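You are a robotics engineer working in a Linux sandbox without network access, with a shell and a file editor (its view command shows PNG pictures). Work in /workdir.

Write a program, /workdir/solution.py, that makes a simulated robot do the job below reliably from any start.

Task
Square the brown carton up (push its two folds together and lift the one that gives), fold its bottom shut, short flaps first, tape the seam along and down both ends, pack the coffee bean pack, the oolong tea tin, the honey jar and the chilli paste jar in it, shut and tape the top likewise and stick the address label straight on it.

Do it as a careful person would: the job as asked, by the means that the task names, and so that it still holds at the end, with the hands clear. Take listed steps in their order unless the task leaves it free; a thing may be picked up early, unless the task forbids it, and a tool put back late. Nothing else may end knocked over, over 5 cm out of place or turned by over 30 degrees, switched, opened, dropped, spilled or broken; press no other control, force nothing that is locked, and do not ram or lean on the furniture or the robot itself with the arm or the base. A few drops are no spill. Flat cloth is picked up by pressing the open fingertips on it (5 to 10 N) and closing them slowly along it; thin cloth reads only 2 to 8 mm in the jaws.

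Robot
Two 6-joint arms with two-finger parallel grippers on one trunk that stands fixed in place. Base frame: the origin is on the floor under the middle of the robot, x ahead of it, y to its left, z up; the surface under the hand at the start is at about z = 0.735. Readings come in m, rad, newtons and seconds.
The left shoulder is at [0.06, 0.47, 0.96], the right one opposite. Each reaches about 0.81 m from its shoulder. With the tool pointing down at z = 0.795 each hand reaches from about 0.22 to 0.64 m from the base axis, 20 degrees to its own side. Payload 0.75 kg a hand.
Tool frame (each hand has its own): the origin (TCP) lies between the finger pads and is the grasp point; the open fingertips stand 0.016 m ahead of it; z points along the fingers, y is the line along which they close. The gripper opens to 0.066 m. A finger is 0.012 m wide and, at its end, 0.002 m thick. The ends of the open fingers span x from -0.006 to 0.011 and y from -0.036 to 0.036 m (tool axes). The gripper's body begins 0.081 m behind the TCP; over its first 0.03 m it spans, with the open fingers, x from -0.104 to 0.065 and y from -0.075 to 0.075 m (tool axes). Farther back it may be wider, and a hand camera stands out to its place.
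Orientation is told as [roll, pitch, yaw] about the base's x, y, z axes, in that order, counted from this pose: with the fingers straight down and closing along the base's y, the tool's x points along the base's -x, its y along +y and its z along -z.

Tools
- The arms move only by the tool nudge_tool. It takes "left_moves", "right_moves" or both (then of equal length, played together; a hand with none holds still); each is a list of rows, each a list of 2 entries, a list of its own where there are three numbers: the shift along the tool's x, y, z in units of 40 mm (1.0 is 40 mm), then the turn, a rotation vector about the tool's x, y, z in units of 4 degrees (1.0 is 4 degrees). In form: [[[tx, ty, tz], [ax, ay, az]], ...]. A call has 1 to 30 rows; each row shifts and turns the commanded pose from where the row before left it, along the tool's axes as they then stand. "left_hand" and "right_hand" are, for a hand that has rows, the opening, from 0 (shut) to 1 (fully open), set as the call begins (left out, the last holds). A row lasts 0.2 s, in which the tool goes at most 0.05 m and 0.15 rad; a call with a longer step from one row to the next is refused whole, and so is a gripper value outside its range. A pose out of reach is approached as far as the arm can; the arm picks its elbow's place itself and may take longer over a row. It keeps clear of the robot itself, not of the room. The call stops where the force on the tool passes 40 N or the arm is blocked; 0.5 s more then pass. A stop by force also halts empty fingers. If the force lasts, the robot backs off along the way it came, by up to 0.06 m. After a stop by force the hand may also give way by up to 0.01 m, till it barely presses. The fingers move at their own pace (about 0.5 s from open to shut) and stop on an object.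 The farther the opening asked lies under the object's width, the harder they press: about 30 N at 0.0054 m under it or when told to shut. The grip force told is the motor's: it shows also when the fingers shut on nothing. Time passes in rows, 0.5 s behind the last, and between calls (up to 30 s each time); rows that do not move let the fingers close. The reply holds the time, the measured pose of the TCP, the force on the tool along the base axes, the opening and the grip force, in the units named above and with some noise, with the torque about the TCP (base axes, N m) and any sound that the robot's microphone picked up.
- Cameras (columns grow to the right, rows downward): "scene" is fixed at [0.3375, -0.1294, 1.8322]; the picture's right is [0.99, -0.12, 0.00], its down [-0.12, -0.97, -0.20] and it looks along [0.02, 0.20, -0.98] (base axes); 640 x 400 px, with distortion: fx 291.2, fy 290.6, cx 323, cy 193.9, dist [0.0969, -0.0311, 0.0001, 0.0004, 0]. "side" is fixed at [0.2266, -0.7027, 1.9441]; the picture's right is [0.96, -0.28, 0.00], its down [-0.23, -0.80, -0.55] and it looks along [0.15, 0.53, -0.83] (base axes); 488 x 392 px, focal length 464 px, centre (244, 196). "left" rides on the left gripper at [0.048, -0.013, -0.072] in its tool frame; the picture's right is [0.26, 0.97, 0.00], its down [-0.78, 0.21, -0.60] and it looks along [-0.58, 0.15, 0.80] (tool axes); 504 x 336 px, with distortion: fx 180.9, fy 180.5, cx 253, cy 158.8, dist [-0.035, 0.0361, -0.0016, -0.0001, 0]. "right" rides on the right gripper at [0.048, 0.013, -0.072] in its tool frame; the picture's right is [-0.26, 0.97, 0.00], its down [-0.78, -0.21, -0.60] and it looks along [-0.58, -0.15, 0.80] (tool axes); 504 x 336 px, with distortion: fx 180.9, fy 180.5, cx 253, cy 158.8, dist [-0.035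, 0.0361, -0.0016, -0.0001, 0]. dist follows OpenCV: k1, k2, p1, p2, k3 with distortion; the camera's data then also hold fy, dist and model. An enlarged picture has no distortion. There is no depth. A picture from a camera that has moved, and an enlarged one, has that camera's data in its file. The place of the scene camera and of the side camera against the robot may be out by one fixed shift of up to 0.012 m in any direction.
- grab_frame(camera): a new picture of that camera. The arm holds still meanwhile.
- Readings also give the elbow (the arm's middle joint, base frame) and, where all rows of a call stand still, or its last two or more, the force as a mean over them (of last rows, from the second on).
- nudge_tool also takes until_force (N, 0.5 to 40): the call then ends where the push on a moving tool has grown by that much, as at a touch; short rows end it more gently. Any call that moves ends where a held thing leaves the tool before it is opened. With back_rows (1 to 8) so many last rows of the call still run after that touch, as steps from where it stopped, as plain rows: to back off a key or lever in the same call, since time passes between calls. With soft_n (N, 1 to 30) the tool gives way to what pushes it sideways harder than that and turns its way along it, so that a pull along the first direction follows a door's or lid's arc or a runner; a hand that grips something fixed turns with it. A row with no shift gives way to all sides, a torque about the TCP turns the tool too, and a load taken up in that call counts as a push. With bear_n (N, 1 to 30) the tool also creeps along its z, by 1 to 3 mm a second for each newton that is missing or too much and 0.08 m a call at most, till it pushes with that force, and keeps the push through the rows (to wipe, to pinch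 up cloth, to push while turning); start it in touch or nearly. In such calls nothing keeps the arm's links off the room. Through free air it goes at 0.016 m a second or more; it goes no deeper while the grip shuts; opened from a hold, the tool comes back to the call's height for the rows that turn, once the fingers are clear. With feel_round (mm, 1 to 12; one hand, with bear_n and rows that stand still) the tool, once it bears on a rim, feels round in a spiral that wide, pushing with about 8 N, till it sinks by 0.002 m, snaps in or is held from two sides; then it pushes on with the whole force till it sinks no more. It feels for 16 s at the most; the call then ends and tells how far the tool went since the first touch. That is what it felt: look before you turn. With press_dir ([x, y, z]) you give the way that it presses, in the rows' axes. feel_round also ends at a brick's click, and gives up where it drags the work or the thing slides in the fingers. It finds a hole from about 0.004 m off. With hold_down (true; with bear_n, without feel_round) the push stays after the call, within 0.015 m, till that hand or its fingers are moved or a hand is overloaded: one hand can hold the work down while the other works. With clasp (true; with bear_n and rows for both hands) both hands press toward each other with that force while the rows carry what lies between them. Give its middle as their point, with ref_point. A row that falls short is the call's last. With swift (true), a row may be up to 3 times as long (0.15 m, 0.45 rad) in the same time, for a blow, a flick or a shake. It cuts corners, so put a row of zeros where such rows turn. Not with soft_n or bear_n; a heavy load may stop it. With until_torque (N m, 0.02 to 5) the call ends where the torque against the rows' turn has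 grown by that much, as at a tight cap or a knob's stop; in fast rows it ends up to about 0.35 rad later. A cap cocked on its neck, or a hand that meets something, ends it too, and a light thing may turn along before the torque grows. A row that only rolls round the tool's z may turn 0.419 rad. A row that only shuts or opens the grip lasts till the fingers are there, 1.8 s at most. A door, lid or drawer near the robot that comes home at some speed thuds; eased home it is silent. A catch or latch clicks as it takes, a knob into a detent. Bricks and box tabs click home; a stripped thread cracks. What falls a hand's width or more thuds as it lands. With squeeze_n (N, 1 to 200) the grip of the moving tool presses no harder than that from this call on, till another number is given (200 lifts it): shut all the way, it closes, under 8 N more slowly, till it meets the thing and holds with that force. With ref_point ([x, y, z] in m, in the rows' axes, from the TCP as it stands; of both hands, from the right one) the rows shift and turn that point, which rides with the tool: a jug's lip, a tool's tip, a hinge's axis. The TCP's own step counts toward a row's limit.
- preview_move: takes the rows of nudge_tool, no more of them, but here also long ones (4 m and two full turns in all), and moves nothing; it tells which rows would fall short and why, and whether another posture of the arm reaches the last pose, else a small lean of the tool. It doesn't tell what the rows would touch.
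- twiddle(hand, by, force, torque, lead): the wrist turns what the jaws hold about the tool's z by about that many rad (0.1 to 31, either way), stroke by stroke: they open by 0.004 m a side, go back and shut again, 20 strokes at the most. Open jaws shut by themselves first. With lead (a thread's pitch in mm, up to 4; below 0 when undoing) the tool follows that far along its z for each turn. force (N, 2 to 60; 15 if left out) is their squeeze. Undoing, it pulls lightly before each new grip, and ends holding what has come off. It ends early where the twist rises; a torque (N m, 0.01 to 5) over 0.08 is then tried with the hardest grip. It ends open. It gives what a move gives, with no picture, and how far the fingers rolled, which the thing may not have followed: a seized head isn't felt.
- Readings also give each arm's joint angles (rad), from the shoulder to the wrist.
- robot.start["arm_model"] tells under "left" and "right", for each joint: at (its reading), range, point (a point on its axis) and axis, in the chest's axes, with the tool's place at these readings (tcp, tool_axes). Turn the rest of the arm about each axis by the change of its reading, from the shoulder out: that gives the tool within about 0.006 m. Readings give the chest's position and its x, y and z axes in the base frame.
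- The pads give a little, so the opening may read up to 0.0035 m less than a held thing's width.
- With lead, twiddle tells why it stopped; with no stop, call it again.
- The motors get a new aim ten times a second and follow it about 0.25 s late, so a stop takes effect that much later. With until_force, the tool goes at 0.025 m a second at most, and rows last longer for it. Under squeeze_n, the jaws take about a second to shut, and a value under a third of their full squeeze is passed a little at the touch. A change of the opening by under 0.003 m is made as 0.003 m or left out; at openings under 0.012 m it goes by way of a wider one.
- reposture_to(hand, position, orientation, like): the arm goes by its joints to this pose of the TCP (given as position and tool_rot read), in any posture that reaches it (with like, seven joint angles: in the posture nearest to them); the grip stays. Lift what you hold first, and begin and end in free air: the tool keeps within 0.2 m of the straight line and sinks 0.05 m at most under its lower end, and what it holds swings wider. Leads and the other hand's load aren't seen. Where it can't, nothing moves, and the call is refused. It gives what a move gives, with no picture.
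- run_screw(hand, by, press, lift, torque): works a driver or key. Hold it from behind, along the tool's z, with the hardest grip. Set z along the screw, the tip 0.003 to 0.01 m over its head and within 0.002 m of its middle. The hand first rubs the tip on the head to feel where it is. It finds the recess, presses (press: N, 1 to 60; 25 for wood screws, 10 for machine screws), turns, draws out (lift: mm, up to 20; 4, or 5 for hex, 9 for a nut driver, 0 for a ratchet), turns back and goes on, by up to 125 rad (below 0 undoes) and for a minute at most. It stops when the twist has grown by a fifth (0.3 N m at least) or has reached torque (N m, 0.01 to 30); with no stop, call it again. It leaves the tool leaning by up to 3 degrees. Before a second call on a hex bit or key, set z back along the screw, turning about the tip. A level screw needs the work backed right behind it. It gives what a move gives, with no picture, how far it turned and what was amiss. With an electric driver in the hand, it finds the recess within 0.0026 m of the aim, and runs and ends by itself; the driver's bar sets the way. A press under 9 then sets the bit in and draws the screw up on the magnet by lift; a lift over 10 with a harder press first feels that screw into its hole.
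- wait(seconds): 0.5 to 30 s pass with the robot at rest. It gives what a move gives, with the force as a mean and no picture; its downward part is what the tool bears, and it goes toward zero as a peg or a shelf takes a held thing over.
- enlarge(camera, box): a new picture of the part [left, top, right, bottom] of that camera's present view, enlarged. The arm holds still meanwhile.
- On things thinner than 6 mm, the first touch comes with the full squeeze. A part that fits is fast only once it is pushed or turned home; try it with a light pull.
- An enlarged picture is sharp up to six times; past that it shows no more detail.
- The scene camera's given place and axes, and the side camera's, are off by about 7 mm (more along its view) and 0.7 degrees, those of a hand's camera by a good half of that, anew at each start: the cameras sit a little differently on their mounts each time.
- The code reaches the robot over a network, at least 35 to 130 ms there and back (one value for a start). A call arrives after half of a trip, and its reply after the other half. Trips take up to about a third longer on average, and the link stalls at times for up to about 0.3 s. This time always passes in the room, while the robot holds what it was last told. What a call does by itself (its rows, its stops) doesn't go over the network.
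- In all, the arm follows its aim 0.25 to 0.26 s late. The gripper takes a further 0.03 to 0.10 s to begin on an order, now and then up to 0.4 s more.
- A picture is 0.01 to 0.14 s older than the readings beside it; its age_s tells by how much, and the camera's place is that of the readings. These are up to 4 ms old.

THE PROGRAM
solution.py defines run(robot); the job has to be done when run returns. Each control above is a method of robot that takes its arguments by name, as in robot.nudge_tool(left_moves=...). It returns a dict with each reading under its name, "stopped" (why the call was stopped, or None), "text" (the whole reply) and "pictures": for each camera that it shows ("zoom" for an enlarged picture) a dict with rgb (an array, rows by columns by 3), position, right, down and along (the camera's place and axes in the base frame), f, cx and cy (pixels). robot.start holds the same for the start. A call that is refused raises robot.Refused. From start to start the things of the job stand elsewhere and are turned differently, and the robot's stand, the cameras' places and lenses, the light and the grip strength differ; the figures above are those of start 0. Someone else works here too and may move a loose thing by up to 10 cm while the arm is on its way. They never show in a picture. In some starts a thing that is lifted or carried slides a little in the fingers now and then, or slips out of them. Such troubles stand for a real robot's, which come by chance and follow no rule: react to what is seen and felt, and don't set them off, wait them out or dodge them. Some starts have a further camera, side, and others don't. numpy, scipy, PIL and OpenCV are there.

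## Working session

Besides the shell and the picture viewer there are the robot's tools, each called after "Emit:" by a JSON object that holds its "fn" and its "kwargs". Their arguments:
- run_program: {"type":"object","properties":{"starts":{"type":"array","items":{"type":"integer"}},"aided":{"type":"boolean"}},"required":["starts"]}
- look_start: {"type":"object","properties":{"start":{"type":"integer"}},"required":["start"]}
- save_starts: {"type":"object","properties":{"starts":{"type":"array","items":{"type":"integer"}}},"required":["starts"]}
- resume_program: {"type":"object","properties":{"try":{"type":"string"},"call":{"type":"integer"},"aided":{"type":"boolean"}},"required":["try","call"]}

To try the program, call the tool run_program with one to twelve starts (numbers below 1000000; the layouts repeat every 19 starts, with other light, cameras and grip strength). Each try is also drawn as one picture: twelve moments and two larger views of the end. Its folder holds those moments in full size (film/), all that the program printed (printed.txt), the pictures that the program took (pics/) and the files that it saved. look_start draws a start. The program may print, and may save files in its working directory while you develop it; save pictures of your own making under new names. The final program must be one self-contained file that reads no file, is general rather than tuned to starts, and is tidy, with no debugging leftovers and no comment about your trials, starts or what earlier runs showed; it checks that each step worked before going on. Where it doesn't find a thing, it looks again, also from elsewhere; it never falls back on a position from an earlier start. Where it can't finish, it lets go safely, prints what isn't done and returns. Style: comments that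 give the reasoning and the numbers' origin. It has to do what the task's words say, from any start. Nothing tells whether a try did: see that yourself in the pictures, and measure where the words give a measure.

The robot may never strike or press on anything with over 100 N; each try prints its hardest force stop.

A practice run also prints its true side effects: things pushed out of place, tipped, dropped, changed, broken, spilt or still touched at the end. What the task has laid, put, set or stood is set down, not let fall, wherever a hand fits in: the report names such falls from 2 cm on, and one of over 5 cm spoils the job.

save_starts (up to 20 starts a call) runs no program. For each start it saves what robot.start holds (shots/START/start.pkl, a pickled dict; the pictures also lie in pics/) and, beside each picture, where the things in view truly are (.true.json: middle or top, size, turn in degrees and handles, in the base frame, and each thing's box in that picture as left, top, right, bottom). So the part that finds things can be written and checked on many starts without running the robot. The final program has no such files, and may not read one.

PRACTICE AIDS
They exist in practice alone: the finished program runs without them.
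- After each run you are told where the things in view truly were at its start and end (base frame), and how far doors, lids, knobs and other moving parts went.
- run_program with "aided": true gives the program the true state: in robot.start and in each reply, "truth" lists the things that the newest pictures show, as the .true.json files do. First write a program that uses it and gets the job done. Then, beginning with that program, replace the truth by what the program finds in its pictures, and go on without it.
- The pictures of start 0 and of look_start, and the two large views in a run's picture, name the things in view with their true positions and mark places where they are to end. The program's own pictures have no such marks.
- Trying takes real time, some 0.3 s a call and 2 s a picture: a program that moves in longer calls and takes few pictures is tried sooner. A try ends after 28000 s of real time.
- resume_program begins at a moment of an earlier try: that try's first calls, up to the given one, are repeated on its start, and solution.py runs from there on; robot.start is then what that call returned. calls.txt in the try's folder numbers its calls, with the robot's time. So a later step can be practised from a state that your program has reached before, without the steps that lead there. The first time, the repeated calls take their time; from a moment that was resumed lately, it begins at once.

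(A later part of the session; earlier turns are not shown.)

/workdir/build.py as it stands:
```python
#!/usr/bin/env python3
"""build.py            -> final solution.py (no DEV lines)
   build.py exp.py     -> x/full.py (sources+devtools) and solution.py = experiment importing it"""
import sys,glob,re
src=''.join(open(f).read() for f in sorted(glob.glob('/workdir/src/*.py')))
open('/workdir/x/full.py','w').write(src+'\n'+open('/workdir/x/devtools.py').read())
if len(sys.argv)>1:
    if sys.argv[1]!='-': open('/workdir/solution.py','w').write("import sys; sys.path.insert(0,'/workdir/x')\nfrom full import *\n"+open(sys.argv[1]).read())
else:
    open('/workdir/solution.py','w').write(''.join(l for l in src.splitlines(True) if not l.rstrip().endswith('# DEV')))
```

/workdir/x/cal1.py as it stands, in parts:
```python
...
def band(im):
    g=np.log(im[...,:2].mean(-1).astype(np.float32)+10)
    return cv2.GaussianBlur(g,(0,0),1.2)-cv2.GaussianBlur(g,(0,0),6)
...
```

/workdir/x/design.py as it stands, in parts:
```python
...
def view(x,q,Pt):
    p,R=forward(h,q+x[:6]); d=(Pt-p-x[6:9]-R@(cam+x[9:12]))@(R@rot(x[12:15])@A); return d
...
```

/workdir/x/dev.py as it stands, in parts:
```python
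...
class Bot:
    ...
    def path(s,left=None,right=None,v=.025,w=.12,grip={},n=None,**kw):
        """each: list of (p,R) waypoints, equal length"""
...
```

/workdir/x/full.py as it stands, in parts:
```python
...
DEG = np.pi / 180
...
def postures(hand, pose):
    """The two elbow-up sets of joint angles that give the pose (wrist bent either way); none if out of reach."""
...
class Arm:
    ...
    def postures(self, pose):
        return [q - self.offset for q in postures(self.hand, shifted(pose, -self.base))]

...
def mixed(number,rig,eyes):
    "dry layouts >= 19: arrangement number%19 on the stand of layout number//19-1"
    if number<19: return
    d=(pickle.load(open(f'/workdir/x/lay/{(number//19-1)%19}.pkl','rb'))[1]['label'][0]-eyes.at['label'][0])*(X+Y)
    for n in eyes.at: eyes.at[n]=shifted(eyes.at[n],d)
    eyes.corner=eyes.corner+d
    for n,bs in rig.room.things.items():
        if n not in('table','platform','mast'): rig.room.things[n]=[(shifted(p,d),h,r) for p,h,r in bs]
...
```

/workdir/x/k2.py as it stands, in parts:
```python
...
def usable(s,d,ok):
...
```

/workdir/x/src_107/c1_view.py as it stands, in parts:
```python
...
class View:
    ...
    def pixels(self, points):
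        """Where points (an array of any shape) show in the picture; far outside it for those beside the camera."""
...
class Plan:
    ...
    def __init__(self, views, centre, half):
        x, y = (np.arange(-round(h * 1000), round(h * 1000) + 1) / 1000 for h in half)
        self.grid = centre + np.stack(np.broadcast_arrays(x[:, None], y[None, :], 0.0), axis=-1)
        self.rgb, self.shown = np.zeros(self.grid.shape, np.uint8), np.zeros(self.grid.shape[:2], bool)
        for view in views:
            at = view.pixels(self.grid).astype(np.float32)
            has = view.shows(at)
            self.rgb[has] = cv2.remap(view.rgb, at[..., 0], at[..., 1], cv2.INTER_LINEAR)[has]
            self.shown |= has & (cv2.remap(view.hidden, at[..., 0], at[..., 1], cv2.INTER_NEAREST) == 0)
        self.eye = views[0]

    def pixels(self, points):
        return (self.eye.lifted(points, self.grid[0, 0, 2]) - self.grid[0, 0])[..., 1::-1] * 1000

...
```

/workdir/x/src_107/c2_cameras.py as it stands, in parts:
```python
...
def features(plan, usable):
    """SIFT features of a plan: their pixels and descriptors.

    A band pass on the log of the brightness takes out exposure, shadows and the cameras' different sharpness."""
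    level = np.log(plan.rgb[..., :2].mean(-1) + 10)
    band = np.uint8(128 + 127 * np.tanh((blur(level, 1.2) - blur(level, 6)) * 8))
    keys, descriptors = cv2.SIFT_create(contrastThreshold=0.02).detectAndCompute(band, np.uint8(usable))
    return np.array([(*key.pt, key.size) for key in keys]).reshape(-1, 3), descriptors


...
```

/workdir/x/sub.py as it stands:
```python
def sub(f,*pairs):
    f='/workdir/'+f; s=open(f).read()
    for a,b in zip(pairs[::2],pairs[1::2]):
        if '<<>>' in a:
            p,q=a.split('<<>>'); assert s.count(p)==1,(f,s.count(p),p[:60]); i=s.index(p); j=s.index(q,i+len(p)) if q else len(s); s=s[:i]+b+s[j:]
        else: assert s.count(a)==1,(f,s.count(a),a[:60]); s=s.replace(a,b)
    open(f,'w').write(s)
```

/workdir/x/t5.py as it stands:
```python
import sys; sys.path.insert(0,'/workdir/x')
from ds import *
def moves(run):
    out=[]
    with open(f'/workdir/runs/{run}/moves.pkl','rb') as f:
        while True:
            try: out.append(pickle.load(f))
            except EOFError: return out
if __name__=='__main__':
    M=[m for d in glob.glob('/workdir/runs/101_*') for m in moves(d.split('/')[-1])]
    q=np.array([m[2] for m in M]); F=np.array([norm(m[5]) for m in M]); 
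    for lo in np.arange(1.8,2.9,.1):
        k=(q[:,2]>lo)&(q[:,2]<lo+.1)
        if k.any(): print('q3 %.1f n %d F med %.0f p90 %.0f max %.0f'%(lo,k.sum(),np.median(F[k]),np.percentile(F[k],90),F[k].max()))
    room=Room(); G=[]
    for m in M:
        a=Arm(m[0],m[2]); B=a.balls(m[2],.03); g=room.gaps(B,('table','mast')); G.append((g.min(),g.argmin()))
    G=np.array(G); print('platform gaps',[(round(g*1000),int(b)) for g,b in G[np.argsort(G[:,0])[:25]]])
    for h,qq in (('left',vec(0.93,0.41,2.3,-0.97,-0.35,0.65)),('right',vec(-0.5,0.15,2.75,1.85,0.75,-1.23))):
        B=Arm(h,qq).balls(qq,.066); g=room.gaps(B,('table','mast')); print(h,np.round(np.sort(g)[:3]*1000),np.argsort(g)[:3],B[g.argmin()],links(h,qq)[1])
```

```bash
cd /workdir && cat src/c3_eyes.py src/c4_carton.py | cut -c1-220
```

```text
# -------------------------------------------------------------------- things

# The carton is 0.22 by 0.15 m inside. From its middle to the middle of an end wall and of a side wall, half its
# height, the card's thickness, and a flap's length.
LONG, WIDE, HALF_HIGH, CARD, FLAP = 0.1118, 0.0768, 0.051, 0.0035, 0.076
FLAT = vec(0.1255, 0.186, 0.005)        # half its sizes while it is flat; its folds are at the left and the right
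# The gun lies on its side. Its frame is in the middle of the tape roll, with x from the handle toward the roller.
ROLLER, ROLLER_RADIUS = vec(0.1055, -0.0612, 0), 0.012
GUN_HALF, TAPE_HALF = 0.029, 0.024      # half the gun's thickness, and half the tape's width
HUB = circle(Z * GUN_HALF, 0.0365)
HANDLE = block(vec(-0.125, -0.026, 0), vec(0.065, 0.0095, 0.019))
# Half the label's sizes. It lies on a feeder that is 75 mm high, and its near end stands out over it.
LABEL, LABEL_HEIGHT = vec(0.057, 0.038, 0), TABLE + 0.075
TRAY = vec(0.093, 0.093, 0.007)         # half sizes
TRAY_FLOOR = TABLE + 0.005
# The goods in the task's order: width, length and height; then the place along the carton's seam, and how far beside
# it each is lowered. They stand in one row, which leaves room for the fingers on both sides. The first three come down
# about 12 mm clear of their neighbour and are then slid up to it, so that the last has as much room on either side.
GOODS = {"coffee bean pack": (0.052, 0.036, 0.078, -0.088, 0.011), "oolong tea tin": (0.05, 0.05, 0.072, 0.08, -0.008),
         "honey jar": (0.048, 0.048, 0.062, 0.028, -0.011), "chilli paste jar": (0.052, 0.052, 0.05, -0.033, 0)}
# The tool's pose in the gun's frame: on the handle as near to the roll as the fingers fit, where the weight pulls least.
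GUN_GRASP = vec(-0.073, -0.026, 0.004), rot_z(np.pi) @ DOWN
# The rims that the hand's camera sees of the held gun: the hub's, and the tape roll's upper and lower one.
GUN_RIMS = np.array([[rot_z(angle * DEG) @ vec(radius, 0, z) for angle in np.linspace(*arc, 24)]
                     for radius, z, arc in ((0.0363, 0.025, (110, 280)), (0.0524, 0.024, (110, 280)), (0.0524, -0.024, (165, 205)))])


def outline(name):
    """Lines round a thing's top, in its own frame."""
    if name == "gun":
        return np.array([circle(Z * 0.025, 0.0363), circle(Z * 0.024, 0.0524)])
    half, z = (LABEL, 0) if name == "label" else (vec(*GOODS[name][:2], 0) / 2, GOODS[name][2])
    if half[0] == half[1]:
        return circle(Z * z, half[0])[None]
    corners = half * np.array([(1, 1, 0), (-1, 1, 0), (-1, -1, 0), (1, -1, 0)]) + Z * z
    return np.linspace(corners, np.roll(corners, 1, 0), 12, axis=1)[:, 1:-1]


class Colours:
    """Evidence (-1 to 1) for each material in a picture. The tints count from the table's wood, which takes out the
    camera's colour cast; the card is 0.10 less warm than the wood, white and grey 0.27 less warm and 0.3 less yellow."""

    def __init__(self, rgb, wood):
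        self.light, self.warm, self.yellow = (tint - own for tint, own in zip(tints(rgb), wood))
        self.clipped = rgb[..., 0] > 250
        self.grey = np.minimum(ramp(-self.warm, 0.1, 0.2), ramp(-self.yellow, 0.1, 0.22))
        self.red = ramp(self.warm - self.yellow, 0.2, 0.6)
        self.white = np.minimum(self.grey, ramp(blur(rgb.min(-1), 0.8) / min(np.exp(wood[0] + 0.5), 255), 0.6, 0.9))
        self.black = np.minimum(self.grey, ramp(-self.light, 0.3, 0.7))
        card = np.minimum(ramp(-self.warm, 0.01, 0.09), ramp(-np.abs(self.yellow), -0.16, -0.08))
        self.card = np.float32(np.where((self.grey > 0) | self.clipped & (card > -0.5), 0, card))


def wood_tints(plan):
    """The tints of the table's wood, from the brown pixels of a plan; the warmer of them, as card is brown too."""
    light, warm, yellow = (tint[plan.shown] for tint in tints(plan.rgb))
    brown = (np.abs(warm - 0.28) < 0.17) & (np.abs(yellow - 0.3) < 0.15)
    return np.median(light[brown]), np.percentile(warm[brown], 65), np.median(yellow[brown])


def outline_step(plan, outline, outward, width=0.0015):
    """A score for shifts and turns of an outline: the mean step in colour across it."""
    log = np.log(blur(plan.rgb, 0.8) + 8)

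    def score(pose):
        outer, inner = (sampled(log, plan.pixels(placed(pose, outline + outward * side))) for side in (width, -width))
        return np.sqrt(np.linalg.norm(outer - inner, axis=1)).mean()
    return score


# Each finder looks in the views within `reach` of the point `near`. It returns a score, about 1 for a perfect fit, and
# the thing's pose. Where a score is divided, that is by the area (square mm) or the contrast that a perfect fit has.

def find_flat(views, wood, near, reach):
    """The flat carton: a rectangle of card."""
    plan = Plan(views, vec(*near[:2], TABLE + FLAT[2]), reach)
    card = Colours(plan.rgb, wood).card
    _, pose = plan.find(card, box_pattern(*FLAT[:2], 0.02), 245, range(-42, 43, 6))
    solid = block(0, FLAT)
    score, pose = polished(pose, lambda p: total(card, plan.cover([placed(p, solid)])), (0.006, 0.006, 0.05))
    return score / max(total(np.abs(card), plan.cover([placed(pose, solid)])), 8000), pose


def find_gun(views, wood, near, reach):
    """The gun: its red hub tells where it is, its red handle and black roller how it is turned."""
    plan = Plan(views, vec(*near[:2], TABLE + 2 * GUN_HALF), reach)
    seen = Colours(plan.rgb, wood)
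    _, (at, _) = plan.find(seen.red, disc_pattern(0.037, 0.014), 52)
    roller = np.r_[circle(ROLLER + Z * GUN_HALF, ROLLER_RADIUS), circle(ROLLER - Z * GUN_HALF, ROLLER_RADIUS)]

    def score(pose):
        return total(seen.red, plan.cover([placed(pose, HUB), placed(pose, HANDLE)])) + total(seen.black, plan.cover([placed(pose, roller)]))

    pose = max(((at - Z * GUN_HALF, rot_z(yaw * DEG)) for yaw in range(-180, 180, 4)), key=score)
    best, pose = polished(pose, score, (0.002, 0.002, 0.04))
    return best / 7500, pose


def paper(plan, wood):
    """Evidence for white paper, its print closed over."""
    return cv2.morphologyEx(Colours(plan.rgb, wood).white, cv2.MORPH_CLOSE, np.ones((9, 9), np.uint8))


def find_label(views, wood, near, reach):
    """The label on its feeder: a white rectangle."""
    plan = Plan(views, vec(*near[:2], LABEL_HEIGHT), reach)
    white = paper(plan, wood)
    score, pose = plan.find(white, box_pattern(*LABEL[:2]), 85, range(-90, 90, 10))
    return score / 2, polished(pose, lambda p: total(white, plan.cover([placed(p, block(0, LABEL))])), (0.002, 0.002, 0.08))[1]


def word_pattern(u, v):
    """The word COFFEE on the pack's top, in mm as it is printed: its strokes against their gaps and the paper round it."""
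    u, v = u * 1000, v * 1000
    off = [np.abs(np.hypot(u + 18.1, v) - 3.1) + 9 * ((u > -17) & (np.abs(v) < 1.5)), np.abs(np.hypot(u + 10.1, v) - 3.2)]
    for stem, arms in ((-4.3, (0, 3.2)), (2.4, (0, 3.2)), (9.2, (-3.2, 0, 3.2)), (16.6, (-3.2, 0, 3.2))):
        off += [np.hypot(u - stem, v - np.clip(v, -3.2, 3.2))] + [np.hypot(u - np.clip(u, stem, stem + 4.4), v - arm) for arm in arms]
    off, line = np.min(off, axis=0), (np.abs(u) < 22) & (np.abs(v) < 4)
    return against(off < 0.6, line & (off > 1.1)) + 0.4 * against(line, (np.abs(u) < 23) & (np.abs(np.abs(v) - 10) < 4))


def find_good(views, wood, near, reach, name):
    """One of the goods, by its top: the round ones by their lid's colour, and then exactly by its rim."""
    width, length, height = GOODS[name][:3]
    plan = Plan(views, vec(*near[:2], TRAY_FLOOR + height), reach)
    seen = Colours(plan.rgb, wood)
    if width == length:
        rough = blur(np.abs(seen.light - blur(seen.light, 2)), 1)
        # The metal lid is pale or brown by what it mirrors, but keeps yellowness - 0.6 warmth between 0.24 and 0.3.
        gold = np.min([ramp(-np.abs(seen.yellow - 0.6 * seen.warm - 0.29), -0.17, -0.08),
                       ramp(-np.abs(seen.warm - 0.04), -0.3, -0.2), ramp(-rough, -0.06, -0.03)], axis=0)
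        lid = {"chilli paste jar": seen.red, "honey jar": seen.black, "oolong tea tin": gold}[name]
        score, pose = plan.find(lid, disc_pattern(width / 2), 36)
        ring = circle(0, 1, 72)
        step = outline_step(plan, ring * width / 2, ring)
        inside = np.r_[ring * (width / 2 - 0.006), ring[::2] * width / 4]
        pose = max((nudged(pose, (x / 1000, y / 1000, 0)) for x, y in product(range(-15, 16), repeat=2)),
                   key=lambda p: step(p) - 3 * sampled(rough, plan.pixels(placed(p, inside))).mean())
    else:
        # The pack has the colour of the wood, so it is known by the word on its top.
        ink = cv2.morphologyEx(np.log(plan.rgb[..., 1] + np.float32(8)), cv2.MORPH_BLACKHAT, np.ones((7, 7), np.uint8))
        score, pose = plan.find(ramp(ink / (cv2.dilate(ink, np.ones((7, 7))) + 0.1), 0.1, 0.6), word_pattern, 32, range(0, 360, 3))
    return score / 2, shifted(pose, -Z * height)


def find_tray(views, wood, near, goods):
    """The pose of the tray round the goods (their corners): wicker is rougher than wood."""
    plan = Plan(views, vec(*near[:2], TABLE + 2 * TRAY[2]), (0.25, 0.25))
    seen = Colours(plan.rgb, wood)
    wicker = ramp(blur(np.abs(seen.light - blur(seen.light, 2)), 2), 0.01, 0.06) * (seen.grey < 0) * (1 - plan.cover(goods))
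    return shifted(plan.find(wicker, box_pattern(*TRAY[:2]), 150, range(0, 90, 3))[1], -Z * TRAY[2])


def find_leaflet(table, wood):
    """The foot of the leaflet that leans behind the things: the longest near edge of the largest white patch."""
    seen = Colours(table.rgb, wood)
    white = grown(seen.grey > 0, 3) & (seen.light > -0.45) & (table.grid[..., 0] > 0.56)
    patches = cv2.findContours(np.uint8(white), cv2.RETR_EXTERNAL, cv2.CHAIN_APPROX_SIMPLE)[0]
    patch = max(patches, key=cv2.contourArea, default=None)
    if patch is None or cv2.contourArea(patch) < 8000:
        return None
    corners = np.array([table.grid[row, col] for col, row in cv2.approxPolyDP(cv2.convexHull(patch), 6, True)[:, 0]])
    a, b = max(zip(corners, np.roll(corners, 1, 0)), key=lambda edge: abs(edge[0][1] - edge[1][1]) - 3 * (edge[0][0] + edge[1][0]) / 2)
    return (a + b) / 2, rot_z(wrap(heading(b - a) - np.pi / 2, np.pi))


def find_corner(table, wood):
    """The table's near left corner, where the wood begins beside the darker, redder floor."""
    seen = Colours(table.rgb, wood)
    top = (np.abs(seen.yellow) < 0.12) & (np.abs(seen.warm) < 0.15) & (seen.light > -0.6) & table.shown
    row = np.argmax(top[:, np.abs(table.grid[0, :, 1] - 0.1) < 0.4].mean(1) > 0.5)
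    return table.grid[row, np.nonzero(top[row + 10:row + 280].mean(0) > 0.2)[0].max(initial=0)]


# -------------------------------------------------------------------- carton
# The carton's frame lies in the middle of the hinges of the long flaps that are worked on: z out of that end, y along
# the seam, to the left. A flap is named by the axis that points out of its wall; its angle (degrees) counts inward.

OUTS = (X, -X, Y, -Y)


def hinge(out):
    return out * vec(WIDE, LONG, 0) - Z * 0.005 * abs(out[1])      # the short flaps' hinges lie 5 mm lower


def on_flap(out, angle, r, off=0.005):
    """The point r from a flap's hinge and `off` out of its middle plane."""
    c, s = np.cos(angle * DEG), np.sin(angle * DEG)
    return hinge(out) + (Z * c - out * s) * r + (Z * s + out * c) * off


def with_flap(out, angle, pose):
    """A pose that has turned with a flap by the angle."""
    turn = rot(np.cross(out, Z) * angle * DEG)
    return hinge(out) + turn @ (pose[0] - hinge(out)), turn @ pose[1]


def at_rest(angle):
    """The angle to which a flap springs back: its crease is elastic for 11 degrees, and keeps 0.46 of a wide bend."""
    return np.sign(angle) * np.clip(abs(angle) - 11, 0, 0.46 * abs(angle))


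class Carton(NamedTuple):
    """The carton's state: where it is, how far it is from square and how its flaps stand."""

    top: tuple                  # the pose of its frame
    skew: float = 0             # by how many degrees the short walls lean, their +x ends to the right
    upper: tuple = (0,) * 4     # the flaps' angles at that end, in the order of OUTS
    lower: tuple = (0,) * 4     # and at the other end
    taped: bool = False         # whether tape covers the upper seam; the long flaps then show as far as its edges

    def panels(self):
        """The four walls, the upper flaps and the lower ones: (pose in the carton's frame, half sizes) of each.

        A panel's x is its normal, its z points away from the carton's middle. The creases lie on the inner faces."""
        walls, upper, lower = [], [], []
        lean = rot_z(-self.skew * DEG)
        for out, up, low in zip(OUTS, self.upper, self.lower):
            axes = (np.eye(3) if out[0] else lean) @ rot_z(heading(out))
            middle = (lean @ out * 0.075 if out[0] else out * 0.11) + axes[:, 0] * CARD / 2 - Z * HALF_HIGH
            length, high = (LONG if out[0] else WIDE) - CARD / 4, HALF_HIGH + hinge(out)[2]
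            walls.append(((middle, axes), vec(CARD / 2, length, high)))
            for flaps, angle, sense in ((upper, up, 1), (lower, low, -1)):
                turned = axes * vec(1, sense, sense) @ rot_y(-angle * DEG)
                half = (FLAP - TAPE_HALF * (self.taped and flaps is upper and out[0] != 0)) / 2
                flaps.append(((middle + Z * sense * high + turned[:, 2] * half, turned), vec(CARD / 2, length - 0.002, half)))
        return walls + upper + lower

    def changed(self, change):
        """The carton shifted by change[:2] (mm), and with change[2:] (degrees) added to heading, skew and upper flaps."""
        skew = self.skew + change[3]
        at, axes = nudged(compose(self.top, (-Z * HALF_HIGH, np.eye(3))), (change[0] / 1000, change[1] / 1000, change[2] * DEG))
        if self.lies():
            at[2] = TABLE + CARD + 0.075 * np.cos(skew * DEG)
        return self._replace(top=posed(axes, -Z * HALF_HIGH, at), skew=skew, upper=tuple(self.upper + np.asarray(change[4:])))

    def boxes(self):
        return [(compose(self.top, pose), half, 0) for pose, half in self.panels()]

    def lies(self):
        return self.top[1][2, 2] < 0.5

    def lid(self):
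        """The level frame in the middle of its upper side, and that side's half sizes."""
        if self.lies():
            return compose(self.left_fold(), (vec(0, -0.111 - 0.15 * np.sin(self.skew * DEG), 2 * WIDE), np.eye(3))), vec(HALF_HIGH + FLAP, LONG, 0)
        return self.top, vec(WIDE + CARD / 2, LONG + CARD / 2, 0)

    def flat(self):
        """Of a flat carton: the frame in its middle."""
        return compose(self.left_fold(), (Z * FLAT[2] - Y * FLAT[1], np.eye(3)))

    def left_fold(self):
        """Of a lying carton: the frame on the table in the middle of its lower left edge."""
        at = place(self.top, vec(0, 0.111 + 0.075 * np.sin(self.skew * DEG), -HALF_HIGH))
        return vec(*at[:2], TABLE), rot_z(heading(self.top[1][:, 1]) - np.pi / 2)


def lying_at(fold, skew):
    """The frame and skew of a carton that lies with its lower left edge there."""
    at = vec(-HALF_HIGH, -0.111 - 0.075 * np.sin(skew * DEG), CARD + 0.075 * np.cos(skew * DEG))
    return {"top": compose(fold, (at, rot_y(-np.pi / 2))), "skew": skew}


def flat_carton(middle):
    """A flat carton lies with its short walls 2 degrees off the table."""
    return Carton(**lying_at(compose(middle, (Y * FLAT[1] - Z * FLAT[2], np.eye(3))), 88))


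class Tracker(Edges):
    """Fits the carton's edges to a picture. Its shaded walls have the wood's colour, but its edges always show."""

    STEPS = np.linspace(-0.875, 0.875, 8)
    # Points on a panel, in its half sizes: along the hinge, the free edge and both sides, then over the face.
    MARKS = np.array([(0, y, z) for z, y in product((-1, 1), STEPS)] + [(0, y, z) for y, z in product((-1, 1), STEPS)]
                     + [(0, y, z) for y, z in product(STEPS, (-0.7, 0, 0.7))])

    def __init__(self, view, wood):
        super().__init__(view)
        card = blur(Colours(view.rgb, wood).card, 2) * self.open
        self.fine, self.coarse = np.r_[self.fine, [card]], np.r_[self.coarse, [card]]

    def marks(self, carton):
        """The pixels of all panels' points."""
        return self.view.pixels(np.array([placed(pose, self.MARKS * half) for pose, half, _ in carton.boxes()]))

    def model(self, carton):
        """For the points of all panels: their pixels, the layer of evidence that they count in, and their weights."""
        boxes, eye = carton.boxes(), self.view.pose[0]
        points = np.array([placed(pose, self.MARKS * half) for pose, half, _ in boxes])
        pixels, shown = self.view.pixels(points), points[..., 2] > TABLE - 0.003
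        for (at, axes), half, _ in boxes:
            own, seer = (points - at) @ axes, (eye - at) @ axes
            crossing = own + (seer - own) * (own[..., :1] / (own[..., :1] - seer[0] + 1e-9))
            shown &= ~((own[..., 0] * np.sign(seer[0]) < -0.003) & (np.abs(crossing[..., 1:]) < half[1:] + 0.001).all(-1))
        ways, lengths = self.courses(pixels[:, :32].reshape(12, 4, 8, 2))
        # A hinge shows the more the farther its flap is bent, and it is the flap's to count. Two walls share a corner.
        lengths[:, 0] *= np.r_[np.zeros(4), np.minimum(np.abs(np.r_[carton.upper, carton.lower]) / 40, 1)][:, None]
        lengths[:4, 1:] *= vec(0, 0.5, 0.5)[:, None]
        # Card that faces upward has a colour of its own; a level flap counts as much as 150 pixels of edge.
        level = np.array([pose[1][2, 0] ** 2 * half[1] * half[2] * 1500 for pose, half, _ in boxes])
        weights = np.c_[lengths.reshape(12, 32), np.repeat(level[:, None], 24, 1)] * shown
        return pixels, np.c_[ways.reshape(12, 32), np.full((12, 24), self.WAYS)], weights

    def linear(self, carton, layers, count):
        """A score for arrays of small changes to the first `count` of a carton's numbers."""
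        pixels, ways, weights = self.model(carton)
        used = weights > 0
        slopes = np.array([(self.marks(carton.changed(change)) - pixels)[used] for change in np.eye(8)[:count]])
        return lambda changes: self.read(layers, pixels[used] + np.tensordot(changes, slopes, 1), ways[used]) @ weights[used]

    def refined(self, carton, spread, layers):
        """(score, carton): the best fit within about `spread` of the numbers of Carton.changed."""
        change, best = search(self.linear(carton, layers, len(spread)), spread)
        return best, carton.changed(np.r_[change, np.zeros(8 - len(spread))])

    def with_flaps(self, carton, within):
        """The carton with each upper flap at the angle that fits best, up to `within` degrees from its own.

        A flap's edge looks the same at two angles. But a free flap rests between -36 and 54 degrees, and only a short
        one can lie lower, under the long ones. Hinges are left out: a flap that is seen edge on would pass for one."""
        changes, fits = np.arange(-within, within + 1, 4), []
        for change in changes:
            tried = carton.changed(np.r_[0, 0, 0, 0, [change] * 4])
            pixels, ways, weights = self.model(tried)
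            beyond = np.abs(np.clip(tried.upper, -36, (54, 54, 90, 90)) - tried.upper)
            fits.append((self.read(self.fine, pixels, ways) * weights)[4:8, 8:].sum(1) - 0.3 * abs(change) - 10 * beyond)
        return carton.changed(np.r_[0, 0, 0, 0, changes[np.argmax(fits, axis=0)]])

    def quality(self, carton):
        """The mean evidence along the carton's edges in sight: 0.16 to 0.4 where it truly is, 0 at a chance place."""
        pixels, ways, weights = (part[:, :32] for part in self.model(carton))
        in_sight = (self.read(self.open[None], pixels, 0) * weights).sum()
        return float((self.read(self.fine, pixels, ways) * weights).sum() / max(in_sight, weights.sum() / 4))

    def fit(self, guess, reach, turn, skews=(0,), flaps=0):
        """(quality, carton): the best fit up to `reach` mm and `turn` degrees from the guess."""
        shifts = np.array(list(product(range(-reach, reach + 1, 4), repeat=2)))
        found = []
        for yaw, skew in product(range(-turn, turn + 1, 3), skews):
            carton = guess.changed(vec(0, 0, yaw, skew, 0, 0, 0, 0))
            scores = self.linear(carton, self.coarse, 2)(shifts)
            found.append((scores.max(), carton.changed(np.r_[shifts[scores.argmax()], np.zeros(6)])))
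        fits = []
        for _, carton in sorted(found, key=lambda pair: -pair[0])[:3]:
            carton = self.refined(carton, (3, 3, 1.5, 3), self.coarse)[1]
            if flaps:
                carton = self.with_flaps(carton, flaps)
            fits.append(self.refined(carton, (1.5, 1.5, 0.7, 1.5) + (2,) * 4 * bool(flaps), self.fine))
        carton = max(fits, key=lambda pair: pair[0])[1]
        return self.quality(carton), carton
```

```bash
cd /workdir && python3 - <<'E'
import sys; sys.path.insert(0,'/workdir/x')
from sub import sub
sub('src/c1_view.py','            at = view.pixels(self.grid).astype(np.float32)\n','            at = np.concatenate([np.float32(view.pixels(rows)) for rows in np.array_split(self.grid, 12)])\n')
sub('src/c2_cameras.py','''    keys, descriptors = cv2.SIFT_create(contrastThreshold=0.02).detectAndCompute(band, np.uint8(usable))
    return np.array([(*key.pt, key.size) for key in keys]).reshape(-1, 3), descriptors
''','''    sift, pixels, described = cv2.SIFT_create(contrastThreshold=0.02), [np.zeros((0, 2))], [np.zeros((0, 128), np.float32)]
    for left in range(0, band.shape[1], 256):       # strip by strip, with margins: SIFT takes 240 bytes a pixel
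        first, mask = max(left - 48, 0), np.zeros_like(band)
        mask[:, left:left + 256] = usable[:, left:left + 256]
        keys, descriptors = sift.detectAndCompute(band[:, first:left + 304], mask[:, first:left + 304])
        if keys:
            pixels.append(cv2.KeyPoint_convert(keys) + (first, 0))
            described.append(descriptors)
    return np.concatenate(pixels), np.concatenate(described)
''')
E
grep -n "features(" src/*.py; ls runs/107_start82/pics | head -50 | tr '\n' ' '; grep -n "long1" -A28 runs/107_start78/log.txt | cut -c1-230 | head -60
```

```text
src/c2_cameras.py:5:def features(plan, usable):
src/c2_cameras.py:83:        at, own = features(plan, grown(plan.shown & near, -7))
src/c2_cameras.py:131:        at, descriptors = features(table, np.isfinite(heights))
000_left.json 000_left.png 000_right.json 000_right.png 000_scene.json 000_scene.png 000_side.json 000_side.png 004_zoom.json 004_zoom.png 005_zoom.json 005_zoom.png 006_zoom.json 006_zoom.png 007_zoom.json 007_zoom.png 008_zoom.json 008_zoom.png 009_zoom.json 009_zoom.png 010_zoom.json 010_zoom.png 011_zoom.json 011_zoom.png 012_zoom.json 012_zoom.png 013_zoom.json 013_zoom.png 020_left.json 020_left.png 024_left.json 024_left.png 028_left.json 028_left.png 034_left.json 034_left.png 038_left.json 038_left.png 042_left.json 042_left.png 047_left.json 047_left.png 051_left.json 051_left.png 054_left.json 054_left.png 065_left.json 065_left.png 070_right.json 070_right.png 86:STEP long1
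87-   CHOICE take the far flap 1.0 (45, (-1, -1))
88-   LOOK still carton 0.33 0.32 1 0.1
89-   > #274 forked: [ 0.397 -0.011  0.912] yaw 0.2 tilt 0 skew 3 up [ 0  0 82 97] low [0 2 0 0] [ 2 -2  9] [0 1 5] [0.0025, 0.0]
90-   > #277 right off: [ 0.41  -0.015  0.92 ] yaw 4.5 tilt 8 skew 3 up [32 -1 90 96] low [0 0 0 0] [ 2 -2 20] [1 0 1] [0.0037, 0.0]
91:   !! MISHAP long1 the far flap jams on the short ones
92-   > #278 mishap: [ 0.41  -0.015  0.92 ] yaw 4.5 tilt 8 skew 3 up [32 -1 90 96] low [0 0 0 0] [ 2 -2 20] [1 0 1] [0.0037, 0.0]
93-   CHOICE park 1.0 0.8
94-   CHOICE park 1.0 0.8
95-   CARTON #289 WIDE [0.11, 0.14] [0.477 0.094 0.912] yaw 0.9 tilt 0 skew 0 up [  1 -35   4  11] low [0 0 0 0] no truth
96-   CHOICE look 1.0 (70, -1)
97-   CARTON #292 WIDE [0.1, 0.09] [0.532 0.045 0.912] yaw -8.6 tilt 0 skew -13 up [17  4 84 48] low [0 0 0 0] no truth
98-   CHOICE look 1.0 (70, -1)
99-   CARTON #295 WIDE [0.12, 0.11] [0.341 0.049 0.912] yaw 0.4 tilt 0 skew 3 up [19  1 88 10] low [0 0 0 0] no truth
100:   !! MISHAP long1 the carton is not to be found
101-   > #296 mishap: ? [-1 -3  2] [-3  1 -1] [0.0208, 0.0]
102-   CHOICE park 1.0 0.8
103-   CHOICE park 1.0 0.8
104-   CARTON #300 WIDE [0.1, 0.15] [0.477 0.098 0.912] yaw 0.7 tilt 0 skew -7 up [  0 -35  11  44] low [0 0 0 0] no truth
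105-   CHOICE look 1.0 (70, -1)
106-   CARTON #303 WIDE [0.09, 0.1] [ 0.403 -0.156  0.912] yaw -43.1 tilt 0 skew -5 up [35 -4 87 -6] low [0 0 0 0] no truth
107-   CHOICE look 1.0 (70, -1)
108-   CARTON #306 WIDE [0.1, 0.14] [0.344 0.009 0.912] yaw 1.7 tilt 0 skew -2 up [-2  0  3 39] low [0 0 0 0] no truth
109:   !! MISHAP long1 the carton is not to be found
110-   > #307 mishap: ? [-1 -3  1] [-1  3  0] [0.0208, 0.0]
111-   CHOICE park 1.0 0.8
112-   CHOICE park 1.0 0.8
113-   CARTON #311 WIDE [0.1, 0.14] [0.477 0.096 0.912] yaw 0.2 tilt 0 skew -0 up [ 1 14  6 46] low [0 0 0 0] no truth
114-   CHOICE look 1.0 (70, -1)
115-   CARTON #314 WIDE [0.07, 0.08] [ 0.397 -0.14   0.912] yaw -51.9 tilt 0 skew 4 up [32 -1 81  0] low [0 0 0 0] no truth
116-   CHOICE look 1.0 (70, -1)
117-   CARTON #317 WIDE [0.08, 0.11] [0.344 0.04  0.912] yaw 1.0 tilt 0 skew 3 up [ 0 -1 65  9] low [0 0 0 0] no truth
118:   !! MISHAP long1 the carton is not to be found
119-   > #318 mishap: ? [ 0 -4  2] [-2  2  0] [0.0208, 0.0]
120-   CHOICE park 1.0 0.8
121-   CHOICE park 1.0 0.8
122-   CARTON #322 WIDE [0.11, 0.15] [0.476 0.098 0.912] yaw 0.1 tilt 0 skew -7 up [ 0  2 12 43] low [0 0 0 0] no truth
123-   CHOICE look 1.0 (70, -1)
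124-   CARTON #325 WIDE [0.1, 0.1] [0.537 0.043 0.912] yaw -5.6 tilt 0 skew -14 up [50  0 88 58] low [0 0 0 0] no truth
125-   CHOICE look 1.0 (70, -1)
126-   CARTON #328 WIDE [0.09, 0.11] [0.344 0.041 0.912] yaw 1.0 tilt 0 skew 7 up [-2 -1 80 13] low [0 0 0 0] no truth
127:   !! MISHAP long1 the carton is not to be found
128-   > #329 mishap: ? [-1 -2  2] [-1  1  0] [0.0208, 0.0]
129:TROUBLE long1 could not long1
130-   > #330 trouble: ? [-1 -2  2] [-1  1  0] [0.0208, 0.0]
```

```bash
cd /workdir && python3 x/mv.py 107_start78 262 292 | cut -c1-200; for r in runs/10[3-7]_start*; do grep -h -A3 "forked" $r/log.txt 2>/dev/null | grep "forked\|right off" | cut -c1-200 | sed "s|^|${r#runs/} |" ; done | grep "right off" | awk '{print}' | sed 's/  */ /g' | cut -c1-170 | tail -70
```

```text
262 l [0.563 0.277 1.049] z [ 0.82 -0.27 -0.5 ] e [ 0  2 -1] F [ 1  0 -1] w 0.025
263 l [0.579 0.25  1.12 ] z [ 0.89 -0.42 -0.17] e [ 1  1 -1] F [ 1  1 -2] w 0.025
264 l [0.397 0.2   1.032] z [-0.05 -0.71 -0.7 ] e [ 1  0 -1] F [ 1 -1 -2] w 0.025
265 l [0.461 0.15  0.953] z [-0.05 -0.71 -0.7 ] e [ 0  0 -1] F [-4  2  0] w 0.025
266 r [ 0.379 -0.153  0.969] z [ 0.02  0.71 -0.7 ] e [ 0  0 -1] F [3 2 0] w 0.025
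268 l [0.461 0.15  0.953] z [-0.05 -0.71 -0.7 ] e [-1  2 -1] F [ 5 -2 -1] w 0.025
269 l [0.461 0.15  0.953] z [-0.05 -0.71 -0.7 ] e [-2  2 -1] F [-4  2 -1] w 0.025
270 l [0.461 0.15  0.953] z [-0.05 -0.71 -0.7 ] e [0 0 0] F [-3  2  1] w 0.025
271 r [ 0.379 -0.153  0.969] z [ 0.02  0.71 -0.7 ] e [-1  0 -2] F [2 0 0] w 0.0
272 l [0.457 0.073 0.919] z [-0.05 -0.71 -0.7 ] e [ 2 -2  9] F [1 0 7] w 0.025
272 r [ 0.377 -0.089  0.919] z [ 0.02  0.71 -0.7 ] e [1 1 6] F [0 0 5] w 0.0
273 l [0.457 0.073 0.919] z [-0.05 -0.71 -0.7 ] e [ 2 -2  8] F [0 1 9] w 0.0025
275 l [0.456 0.067 0.928] z [ 0.43 -0.75 -0.51] e [ 3 -1 20] F [ 4 -2  5] w 0.0037
276 r [ 0.366 -0.168  0.969] z [ 0.02  0.71 -0.7 ] e [1 0 1] F [ 3  1 -1] w 0.0
280 l [0.457 0.073 0.919] z [-0.05 -0.71 -0.7 ] e [ 5  0 10] F [-3  3  6] w 0.0029
281 l [0.457 0.073 0.919] z [-0.05 -0.71 -0.7 ] e [ 5  0 10] F [-4  4  7] w 0.0207
282 l [0.46  0.135 0.953] z [-0.05 -0.71 -0.7 ] e [ 0 -1 -2] F [ 5 -2 -3] w 0.0208
283 l [0.343 0.233 1.199] z [-0.05 -0.7  -0.72] e [ 1  0 -2] F [ 0  0 -4] w 0.0208
284 l [0.483 0.575 1.447] z [0.91 0.15 0.38] e [ 0 -3  3] F [3 1 1] w 0.0208
285 l [0.438 0.669 1.445] z [0.79 0.5  0.35] e [ 1 -1  2] F [4 2 3] w 0.0208
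286 l [0.117 0.634 1.199] z [ 0.02  0.05 -1.  ] e [0 1 2] F [1 2 3] w 0.0208
287 l [0.144 0.709 1.119] z [ 0.02  0.05 -1.  ] e [3 1 2] F [1 0 2] w 0.0208
288 r [ 0.141 -0.702  1.121] z [ 0.02 -0.01 -1.  ] e [ 3  1 -1] F [-1  3 -3] w 0.0
290 l [0.325 0.071 1.159] z [ 0.22 -0.33 -0.92] e [-1  0  1] F [-2  4 -3] w 0.0208
105_start40 > #176 right off: [ 0.406 -0.007 0.913] yaw -2.0 tilt 1 skew 3 up [38 2 87 92] low [1 0 0 0] [1 1 4] [0 0 0] [0.0029, 0.0]
105_start40 > #563 right off: [0.401 0.016 0.838] yaw 0.0 tilt 0 skew -1 up [39 0 89 84] low [90 90 90 90] [ 3 1 -1] [0 2 0] [0.0032, 0.0]
105_start41 > #266 right off: [ 0.398 -0.01 0.913] yaw -2.5 tilt 1 skew 2 up [36 1 84 88] low [0 0 0 0] [1 1 3] [ 1 1 -1] [0.0031, 0.0]
105_start41 > #671 right off: [0.411 0.022 0.838] yaw 0.0 tilt 0 skew -1 up [39 0 89 84] low [90 90 90 90] [ 0 2 -1] [ 2 0 -1] [0.0034, 0.0]
105_start43 > #250 right off: [0.394 0.019 0.915] yaw -1.9 tilt 2 skew -0 up [34 1 86 84] low [0 0 0 0] [-1 -3 6] [2 1 2] [0.003, 0.0]
105_start43 > #621 right off: [0.403 0.015 0.838] yaw 1.2 tilt 0 skew -1 up [38 -6 88 84] low [90 90 90 90] [-1 -4 -1] [0 0 1] [0.003, 0.0]
105_start45 > #160 right off: [0.396 0.018 0.915] yaw 2.4 tilt 2 skew 0 up [27 0 83 84] low [0 0 0 0] [-2 0 8] [0 1 0] [0.0078, 0.0]
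105_start46 > #162 right off: [0.405 0.035 0.918] yaw 2.8 tilt 4 skew 0 up [26 1 83 84] low [0 0 0 0] [ 0 -2 13] [1 0 1] [0.0057, 0.0]
105_start47 > #156 right off: [ 0.399 -0.021 0.916] yaw -0.4 tilt 3 skew 0 up [33 1 85 85] low [0 0 0 0] [-2 -4 8] [0 0 0] [0.0032, 0.0]
105_start47 > #564 right off: [0.409 0.016 0.838] yaw 0.5 tilt 0 skew 1 up [ 38 -13 90 86] low [90 90 90 90] [-2 -2 -1] [ 1 -1 -1] [0.0038, 0.0]
105_start49 > #149 right off: [ 0.405 -0. 0.915] yaw 1.5 tilt 2 skew 0 up [34 0 85 86] low [0 0 0 0] [-2 0 5] [1 0 2] [0.0031, 0.0]
105_start49 > #557 right off: [0.398 0.013 0.839] yaw 0.1 tilt 0 skew 1 up [ 36 -10 86 86] low [90 90 90 90] [ 1 -2 0] [ 2 0 -1] [0.0028, 0.0]
105_start51 > #168 right off: [0.396 0.106 0.914] yaw -1.9 tilt 1 skew 1 up [38 1 89 87] low [0 0 0 0] [2 2 1] [0 1 1] [0.0034, 0.0]
105_start51 > #547 right off: [0.397 0.105 0.838] yaw 2.3 tilt 0 skew -1 up [36 0 87 84] low [90 90 90 90] [2 3 0] [ 1 0 -1] [0.0029, 0.0]
105_start56 > #167 right off: [0.399 0.057 0.913] yaw -1.6 tilt 0 skew 2 up [36 2 84 88] low [ 0 0 -1 0] [4 3 1] [-1 2 -1] [0.003, 0.0]
105_start56 > #526 right off: [0.398 0.089 0.838] yaw 2.3 tilt 0 skew -2 up [38 0 88 84] low [90 90 90 90] [ 1 5 -1] [0 1 0] [0.0029, 0.0]
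107_start77 > #231 right off: [0.401 0.02 0.913] yaw 0.8 tilt 0 skew 3 up [38 -1 88 92] low [0 0 0 0] [ 0 -1 4] [0 0 1] [0.003, 0.0]
107_start77 > #591 right off: [0.398 0.017 0.838] yaw 2.0 tilt 0 skew -2 up [38 -3 89 84] low [90 90 90 90] [ 2 1 -1] [ 1 2 -2] [0.0032, 0.0]
107_start78 > #277 right off: [ 0.41 -0.015 0.92 ] yaw 4.5 tilt 8 skew 3 up [32 -1 90 96] low [0 0 0 0] [ 2 -2 20] [1 0 1] [0.0037, 0.0]
107_start82 > #274 right off: [0.396 0.099 0.914] yaw 0.4 tilt 1 skew 2 up [37 -1 88 88] low [0 0 0 0] [0 1 1] [-2 0 0] [0.0031, 0.0]
107_start82 > #638 right off: [0.394 0.106 0.838] yaw 3.6 tilt 0 skew -0 up [36 -1 86 85] low [90 90 90 90] [-2 0 -1] [-1 -1 1] [0.0029, 0.0]
107_start83 > #269 right off: [0.399 0.018 0.914] yaw 1.9 tilt 2 skew 3 up [36 -1 86 88] low [0 0 0 0] [-2 -2 4] [2 0 2] [0.003, 0.0]
107_start83 > #698 right off: [0.397 0.041 0.838] yaw 1.3 tilt 0 skew -1 up [38 -2 90 85] low [90 90 90 90] [ 1 -2 -1] [0 1 2] [0.0037, 0.0]
107_start84 > #250 right off: [0.398 0.041 0.913] yaw -0.9 tilt 1 skew 3 up [38 0 88 88] low [1 0 0 0] [-1 -1 1] [0 2 0] [0.0029, 0.0]
107_start84 > #646 right off: [0.395 0.087 0.838] yaw -0.5 tilt 0 skew -1 up [38 -2 91 84] low [90 90 90 90] [-1 -2 -2] [-1 0 1] [0.0042, 0.0]
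107_start85 > #230 right off: [ 0.398 -0.015 0.914] yaw -0.4 tilt 1 skew 3 up [38 -1 88 88] low [0 0 0 0] [ 0 -1 3] [0 1 0] [0.0027, 0.0]
107_start85 > #609 right off: [0.412 0.015 0.838] yaw -2.8 tilt 0 skew -1 up [36 0 87 84] low [90 90 90 90] [ 1 -1 0] [0 1 0] [0.0027, 0.0]
107_start86 > #245 right off: [0.398 0.038 0.913] yaw 1.3 tilt 1 skew 1 up [33 -1 90 87] low [0 0 0 0] [-2 0 1] [-2 3 1] [0.0049, 0.0]
107_start86 > #627 right off: [0.403 0.085 0.838] yaw 0.9 tilt 0 skew -1 up [37 0 88 84] low [90 90 90 90] [1 1 0] [ 2 0 -4] [0.0034, 0.0]
107_start89 > #241 right off: [0.398 0.106 0.914] yaw 0.9 tilt 1 skew 2 up [34 0 86 88] low [1 0 0 0] [ 3 -2 2] [1 1 2] [0.0035, 0.0]
107_start89 > #616 right off: [0.394 0.107 0.838] yaw 1.8 tilt 0 skew 1 up [36 -3 86 87] low [90 90 90 90] [-3 -2 0] [ 1 0 -1] [0.0032, 0.0]
107_start90 > #253 right off: [0.404 0.02 0.915] yaw 1.6 tilt 2 skew 3 up [37 -1 89 88] low [1 0 0 0] [ 0 -1 6] [0 1 1] [0.0034, 0.0]
107_start90 > #619 right off: [0.398 0.015 0.839] yaw 0.9 tilt 0 skew -1 up [38 -3 89 85] low [90 90 90 90] [ 1 0 -1] [ 1 2 -1] [0.0032, 0.0]
107_start91 > #267 right off: [0.401 0.05 0.913] yaw 0.4 tilt 1 skew 2 up [34 1 85 88] low [0 0 0 0] [ 0 -3 2] [-1 -1 1] [0.0034, 0.0]
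107_start91 > #650 right off: [0.396 0.086 0.838] yaw 1.6 tilt 0 skew 0 up [34 -3 86 86] low [90 90 90 90] [-3 0 1] [ 0 -1 1] [0.0034, 0.0]
107_start92 > #264 right off: [0.398 0.013 0.913] yaw 1.0 tilt 0 skew 2 up [36 -2 90 88] low [0 0 0 0] [-1 -1 3] [ 0 0 -2] [0.004, 0.0]
107_start92 > #641 right off: [0.391 0.042 0.838] yaw -0.9 tilt 0 skew -1 up [34 -1 86 84] low [90 90 90 90] [0 0 1] [-1 -1 1] [0.0034, 0.0]
```

```bash
cd /workdir && cat x/mv.py | head -20; ./build.py - >/dev/null; cat > x/t78.py <<'E'
import sys; sys.path.insert(0,'/workdir/x')
from full import *
def moves(run):
    out=[]
    with open(f'/workdir/runs/{run}/moves.pkl','rb') as f:
        while True:
            try: out.append(pickle.load(f))
            except EOFError: return out
run,a,b=sys.argv[1],int(sys.argv[2]),int(sys.argv[3])
for h,cmd,q,goal,way,F,T,load,n,w in moves(run):
    if a<=n<=b and h==sys.argv[4]:
        qc=min(postures(h,cmd),key=lambda p:np.abs(p-q).sum())
        print(n,'goal',np.round(goal,2),'miss',np.round((q-goal)/DEG,1),'ff',np.round((qc-goal)/DEG,1),'way',np.round(way,1),'F',np.round(F),'T',np.round(T,2))
E
python3 x/t78.py 107_start78 264 281 left; python3 x/t78.py 107_start90 245 253 left;  python3 x/t78.py 107_start82 268 274 left
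```

```text
"mv.py RUN first last : the moves of these calls (counted among the logged nudges)"
import sys; sys.path.insert(0,'/workdir/x')
from t5 import *
run=sys.argv[1]; a,b=map(int,sys.argv[2:4])
calls=[l.split() for l in open(f'/workdir/runs/{run}/calls.txt')]
M=moves(run)
if len(M[0])>8:
    for m in M:
        if a<=m[8]<=b:
            p,R=forward(m[0],m[3]); e=forward(m[0],m[2])[0]-p
            print(m[8],m[0][0],np.round(p,3),'z',np.round(R[:,2],2),'e',np.round(e*1000).astype(int),'F',np.round(m[5]).astype(int),'w',m[9])
else:
    # old logs: locate by pose
    r=min(records(f'/workdir/runs/{run}'),key=lambda r:abs(r['n']-a)); 
    i=min(range(len(M)),key=lambda i:norm(forward(M[i][0],M[i][2])[0]-r['tools'][M[i][0]][0])+0 if M[i][0]=='left' else 9)
    off={h:r['tools'][h][0]-forward(h,r['q'][h])[0] for h in HANDS}
    ck=pickle.load(open(f'/workdir/runs/{run}/ck_ready.pkl','rb'))[0].rig.arms
    i=min(range(len(M)),key=lambda i:np.abs(M[i][2]+ck['left'].offset-r['q']['left']).sum()+np.abs(M[min(i+1,len(M)-1)][2]+ck['right'].offset-r['q']['right']).sum() if M[i][0]=='left' else 99)
    for m in M[i:i+b]:
        p,R=ck[m[0]].tool(m[3]); e=ck[m[0]].tool(m[2])[0]-p
264 goal [ 0.35  0.07  1.78 -2.31 -1.18  1.63] miss [ 0.   0.2 -0.2 -0.2  0.1 -0. ] ff [-0.1 -1.8 -1.1  0.1 -0.1 -0.1] way [-1. -1. -1. -1. -1.  1.] F [ 1. -1. -2.] T [-0.06 -0.03  0.  ]
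265 goal [ 0.41  0.4   1.58 -2.25 -1.05  1.56] miss [ 0.1  0.   0.1 -0.2  0.2 -0.1] ff [ 0.2  0.2 -1.1  0.3  0.3 -0.4] way [ 1.  1. -1.  1.  1. -1.] F [-4.  2. -0.] T [ 0.04  0.04 -0.06]
268 goal [ 0.41  0.4   1.58 -2.25 -1.05  1.56] miss [-0.1 -0.2  0.5 -0.2  0.1  0.2] ff [-0.3 -2.5  0.1  0.3 -0.5  0.2] way [-1.  -1.   1.   0.5 -1.   1. ] F [ 5. -2. -1.] T [ 0.03 -0.1   0.05]
269 goal [ 0.41  0.4   1.58 -2.25 -1.05  1.56] miss [-0.1 -0.1  0.4  0.1 -0.3 -0.5] ff [ 0.1 -0.  -1.   0.3 -0.5 -0.2] way [ 1.  1. -1.  1. -1. -1.] F [-4.  2. -1.] T [0.02 0.   0.  ]
270 goal [ 0.41  0.4   1.58 -2.25 -1.05  1.56] miss [-0.1  0.1 -0.   0.2 -0.2 -0.2] ff [ 0.2  0.  -1.2  0.2 -0.   0.4] way [ 1.   1.  -1.   0.5  1.   1. ] F [-3.  2.  1.] T [ 0.01  0.06 -0.11]
272 goal [ 0.56  0.55  1.45 -2.24 -0.93  1.64] miss [ 0.  -0.6 -0.3  0.5  0.1  0.5] ff [ 0.2 -0.  -0.3  0.3  0.1  0.2] way [ 1.  1.  1.  1.  1. -1.] F [ 1. -0.  7.] T [ 0.    0.1  -0.08]
273 goal [ 0.56  0.55  1.45 -2.24 -0.93  1.64] miss [ 0.  -0.6 -0.4  0.4  0.1  0.4] ff [ 0.2 -0.  -0.3  0.3  0.1  0.2] way [ 1.  1.  1.  1.  1. -1.] F [-0.  1.  9.] T [ 0.05  0.05 -0.12]
275 goal [ 0.69  0.38  1.87 -1.21 -0.33  0.17] miss [-0.1 -1.7 -0.6 -0.2  0.1  1.9] ff [ 0.2 -2.3 -0.3  0.3  0.1  0.2] way [ 1. -1.  1.  1.  1. -1.] F [ 4. -2.  5.] T [0.21 0.54 0.03]
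280 goal [ 0.56  0.55  1.45 -2.24 -0.93  1.64] miss [-0.2 -0.8 -0.4  0.2  0.4  0.2] ff [-0.1 -0.  -1.2  0.  -0.3  0.5] way [-1.  1. -1. -1. -1.  1.] F [-3.  3.  6.] T [-0.17 -0.27  0.24]
281 goal [ 0.56  0.55  1.45 -2.24 -0.93  1.64] miss [-0.3 -0.7 -0.5  0.3  0.3  0.1] ff [-0.1 -0.  -1.2  0.  -0.3  0.5] way [-1.  1. -1. -1. -1.  1.] F [-4.  4.  7.] T [ 0.03 -0.06  0.04]
245 goal [ 0.34  0.38  1.62 -2.3  -1.09  1.57] miss [-0.   0.   0.  -0.1  0.   0.3] ff [ 0.  -0.4 -0.1  0.4  0.1  0.1] way [-0.1  1.   0.5 -1.   0.5  1. ] F [-2.  0.  1.] T [-0.02  0.01  0.01]
247 goal [ 0.5   0.51  1.52 -2.28 -0.96  1.65] miss [-0.5 -1.   0.1  0.3  0.1  0.2] ff [ 0.2 -0.4  0.1  0.4  0.2 -0. ] way [ 1.  1.  1.  1.  1. -1.] F [0. 4. 7.] T [ 0.04  0.18 -0.13]
249 goal [ 0.5   0.51  1.52 -2.28 -0.96  1.65] miss [-0.3 -0.8  0.2  0.7  0.1  0. ] ff [ 0.2 -0.4  0.1  0.4  0.2 -0. ] way [ 1.  1.  1.  1.  1. -1.] F [-2.  5.  8.] T [0.18 0.08 0.01]
251 goal [ 0.62  0.33  1.95 -1.31 -0.37  0.24] miss [ 0.  -0.6 -0.1 -0.5  0.1  2.5] ff [ 0.2 -2.5  0.1  0.4  0.2 -0. ] way [ 1. -1.  1.  1.  1. -1.] F [ 2. -2.  1.] T [ 0.01  0.53 -0.08]
269 goal [0.29 0.39 1.7  1.   1.   1.39] miss [-0.5 -0.2 -0.2  0.2  0.2  0.1] ff [ 0.4  0.3 -0.1  0.2 -0.4  0.2] way [ 1.  1.  1.  1. -1. -1.] F [2. 4. 7.] T [-0.03  0.13 -0.17]
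270 goal [0.29 0.39 1.7  1.   1.   1.39] miss [-0.4 -0.2 -0.1  0.5 -0.1 -0.6] ff [ 0.4  0.3 -0.1  0.2 -0.4  0.2] way [ 1.  1.  1.  1. -1. -1.] F [ 3.  5. 12.] T [ 0.39  0.28 -0.39]
272 goal [0.39 0.21 2.13 1.89 0.5  0.07] miss [-0.2 -0.   0.  -0.6  0.1  2.4] ff [ 0.4 -1.8 -0.1  0.2 -0.4  0.2] way [ 1. -1.  1.  1. -1. -1.] F [ 4.  1. -0.] T [-0.07  0.46 -0.05]
```

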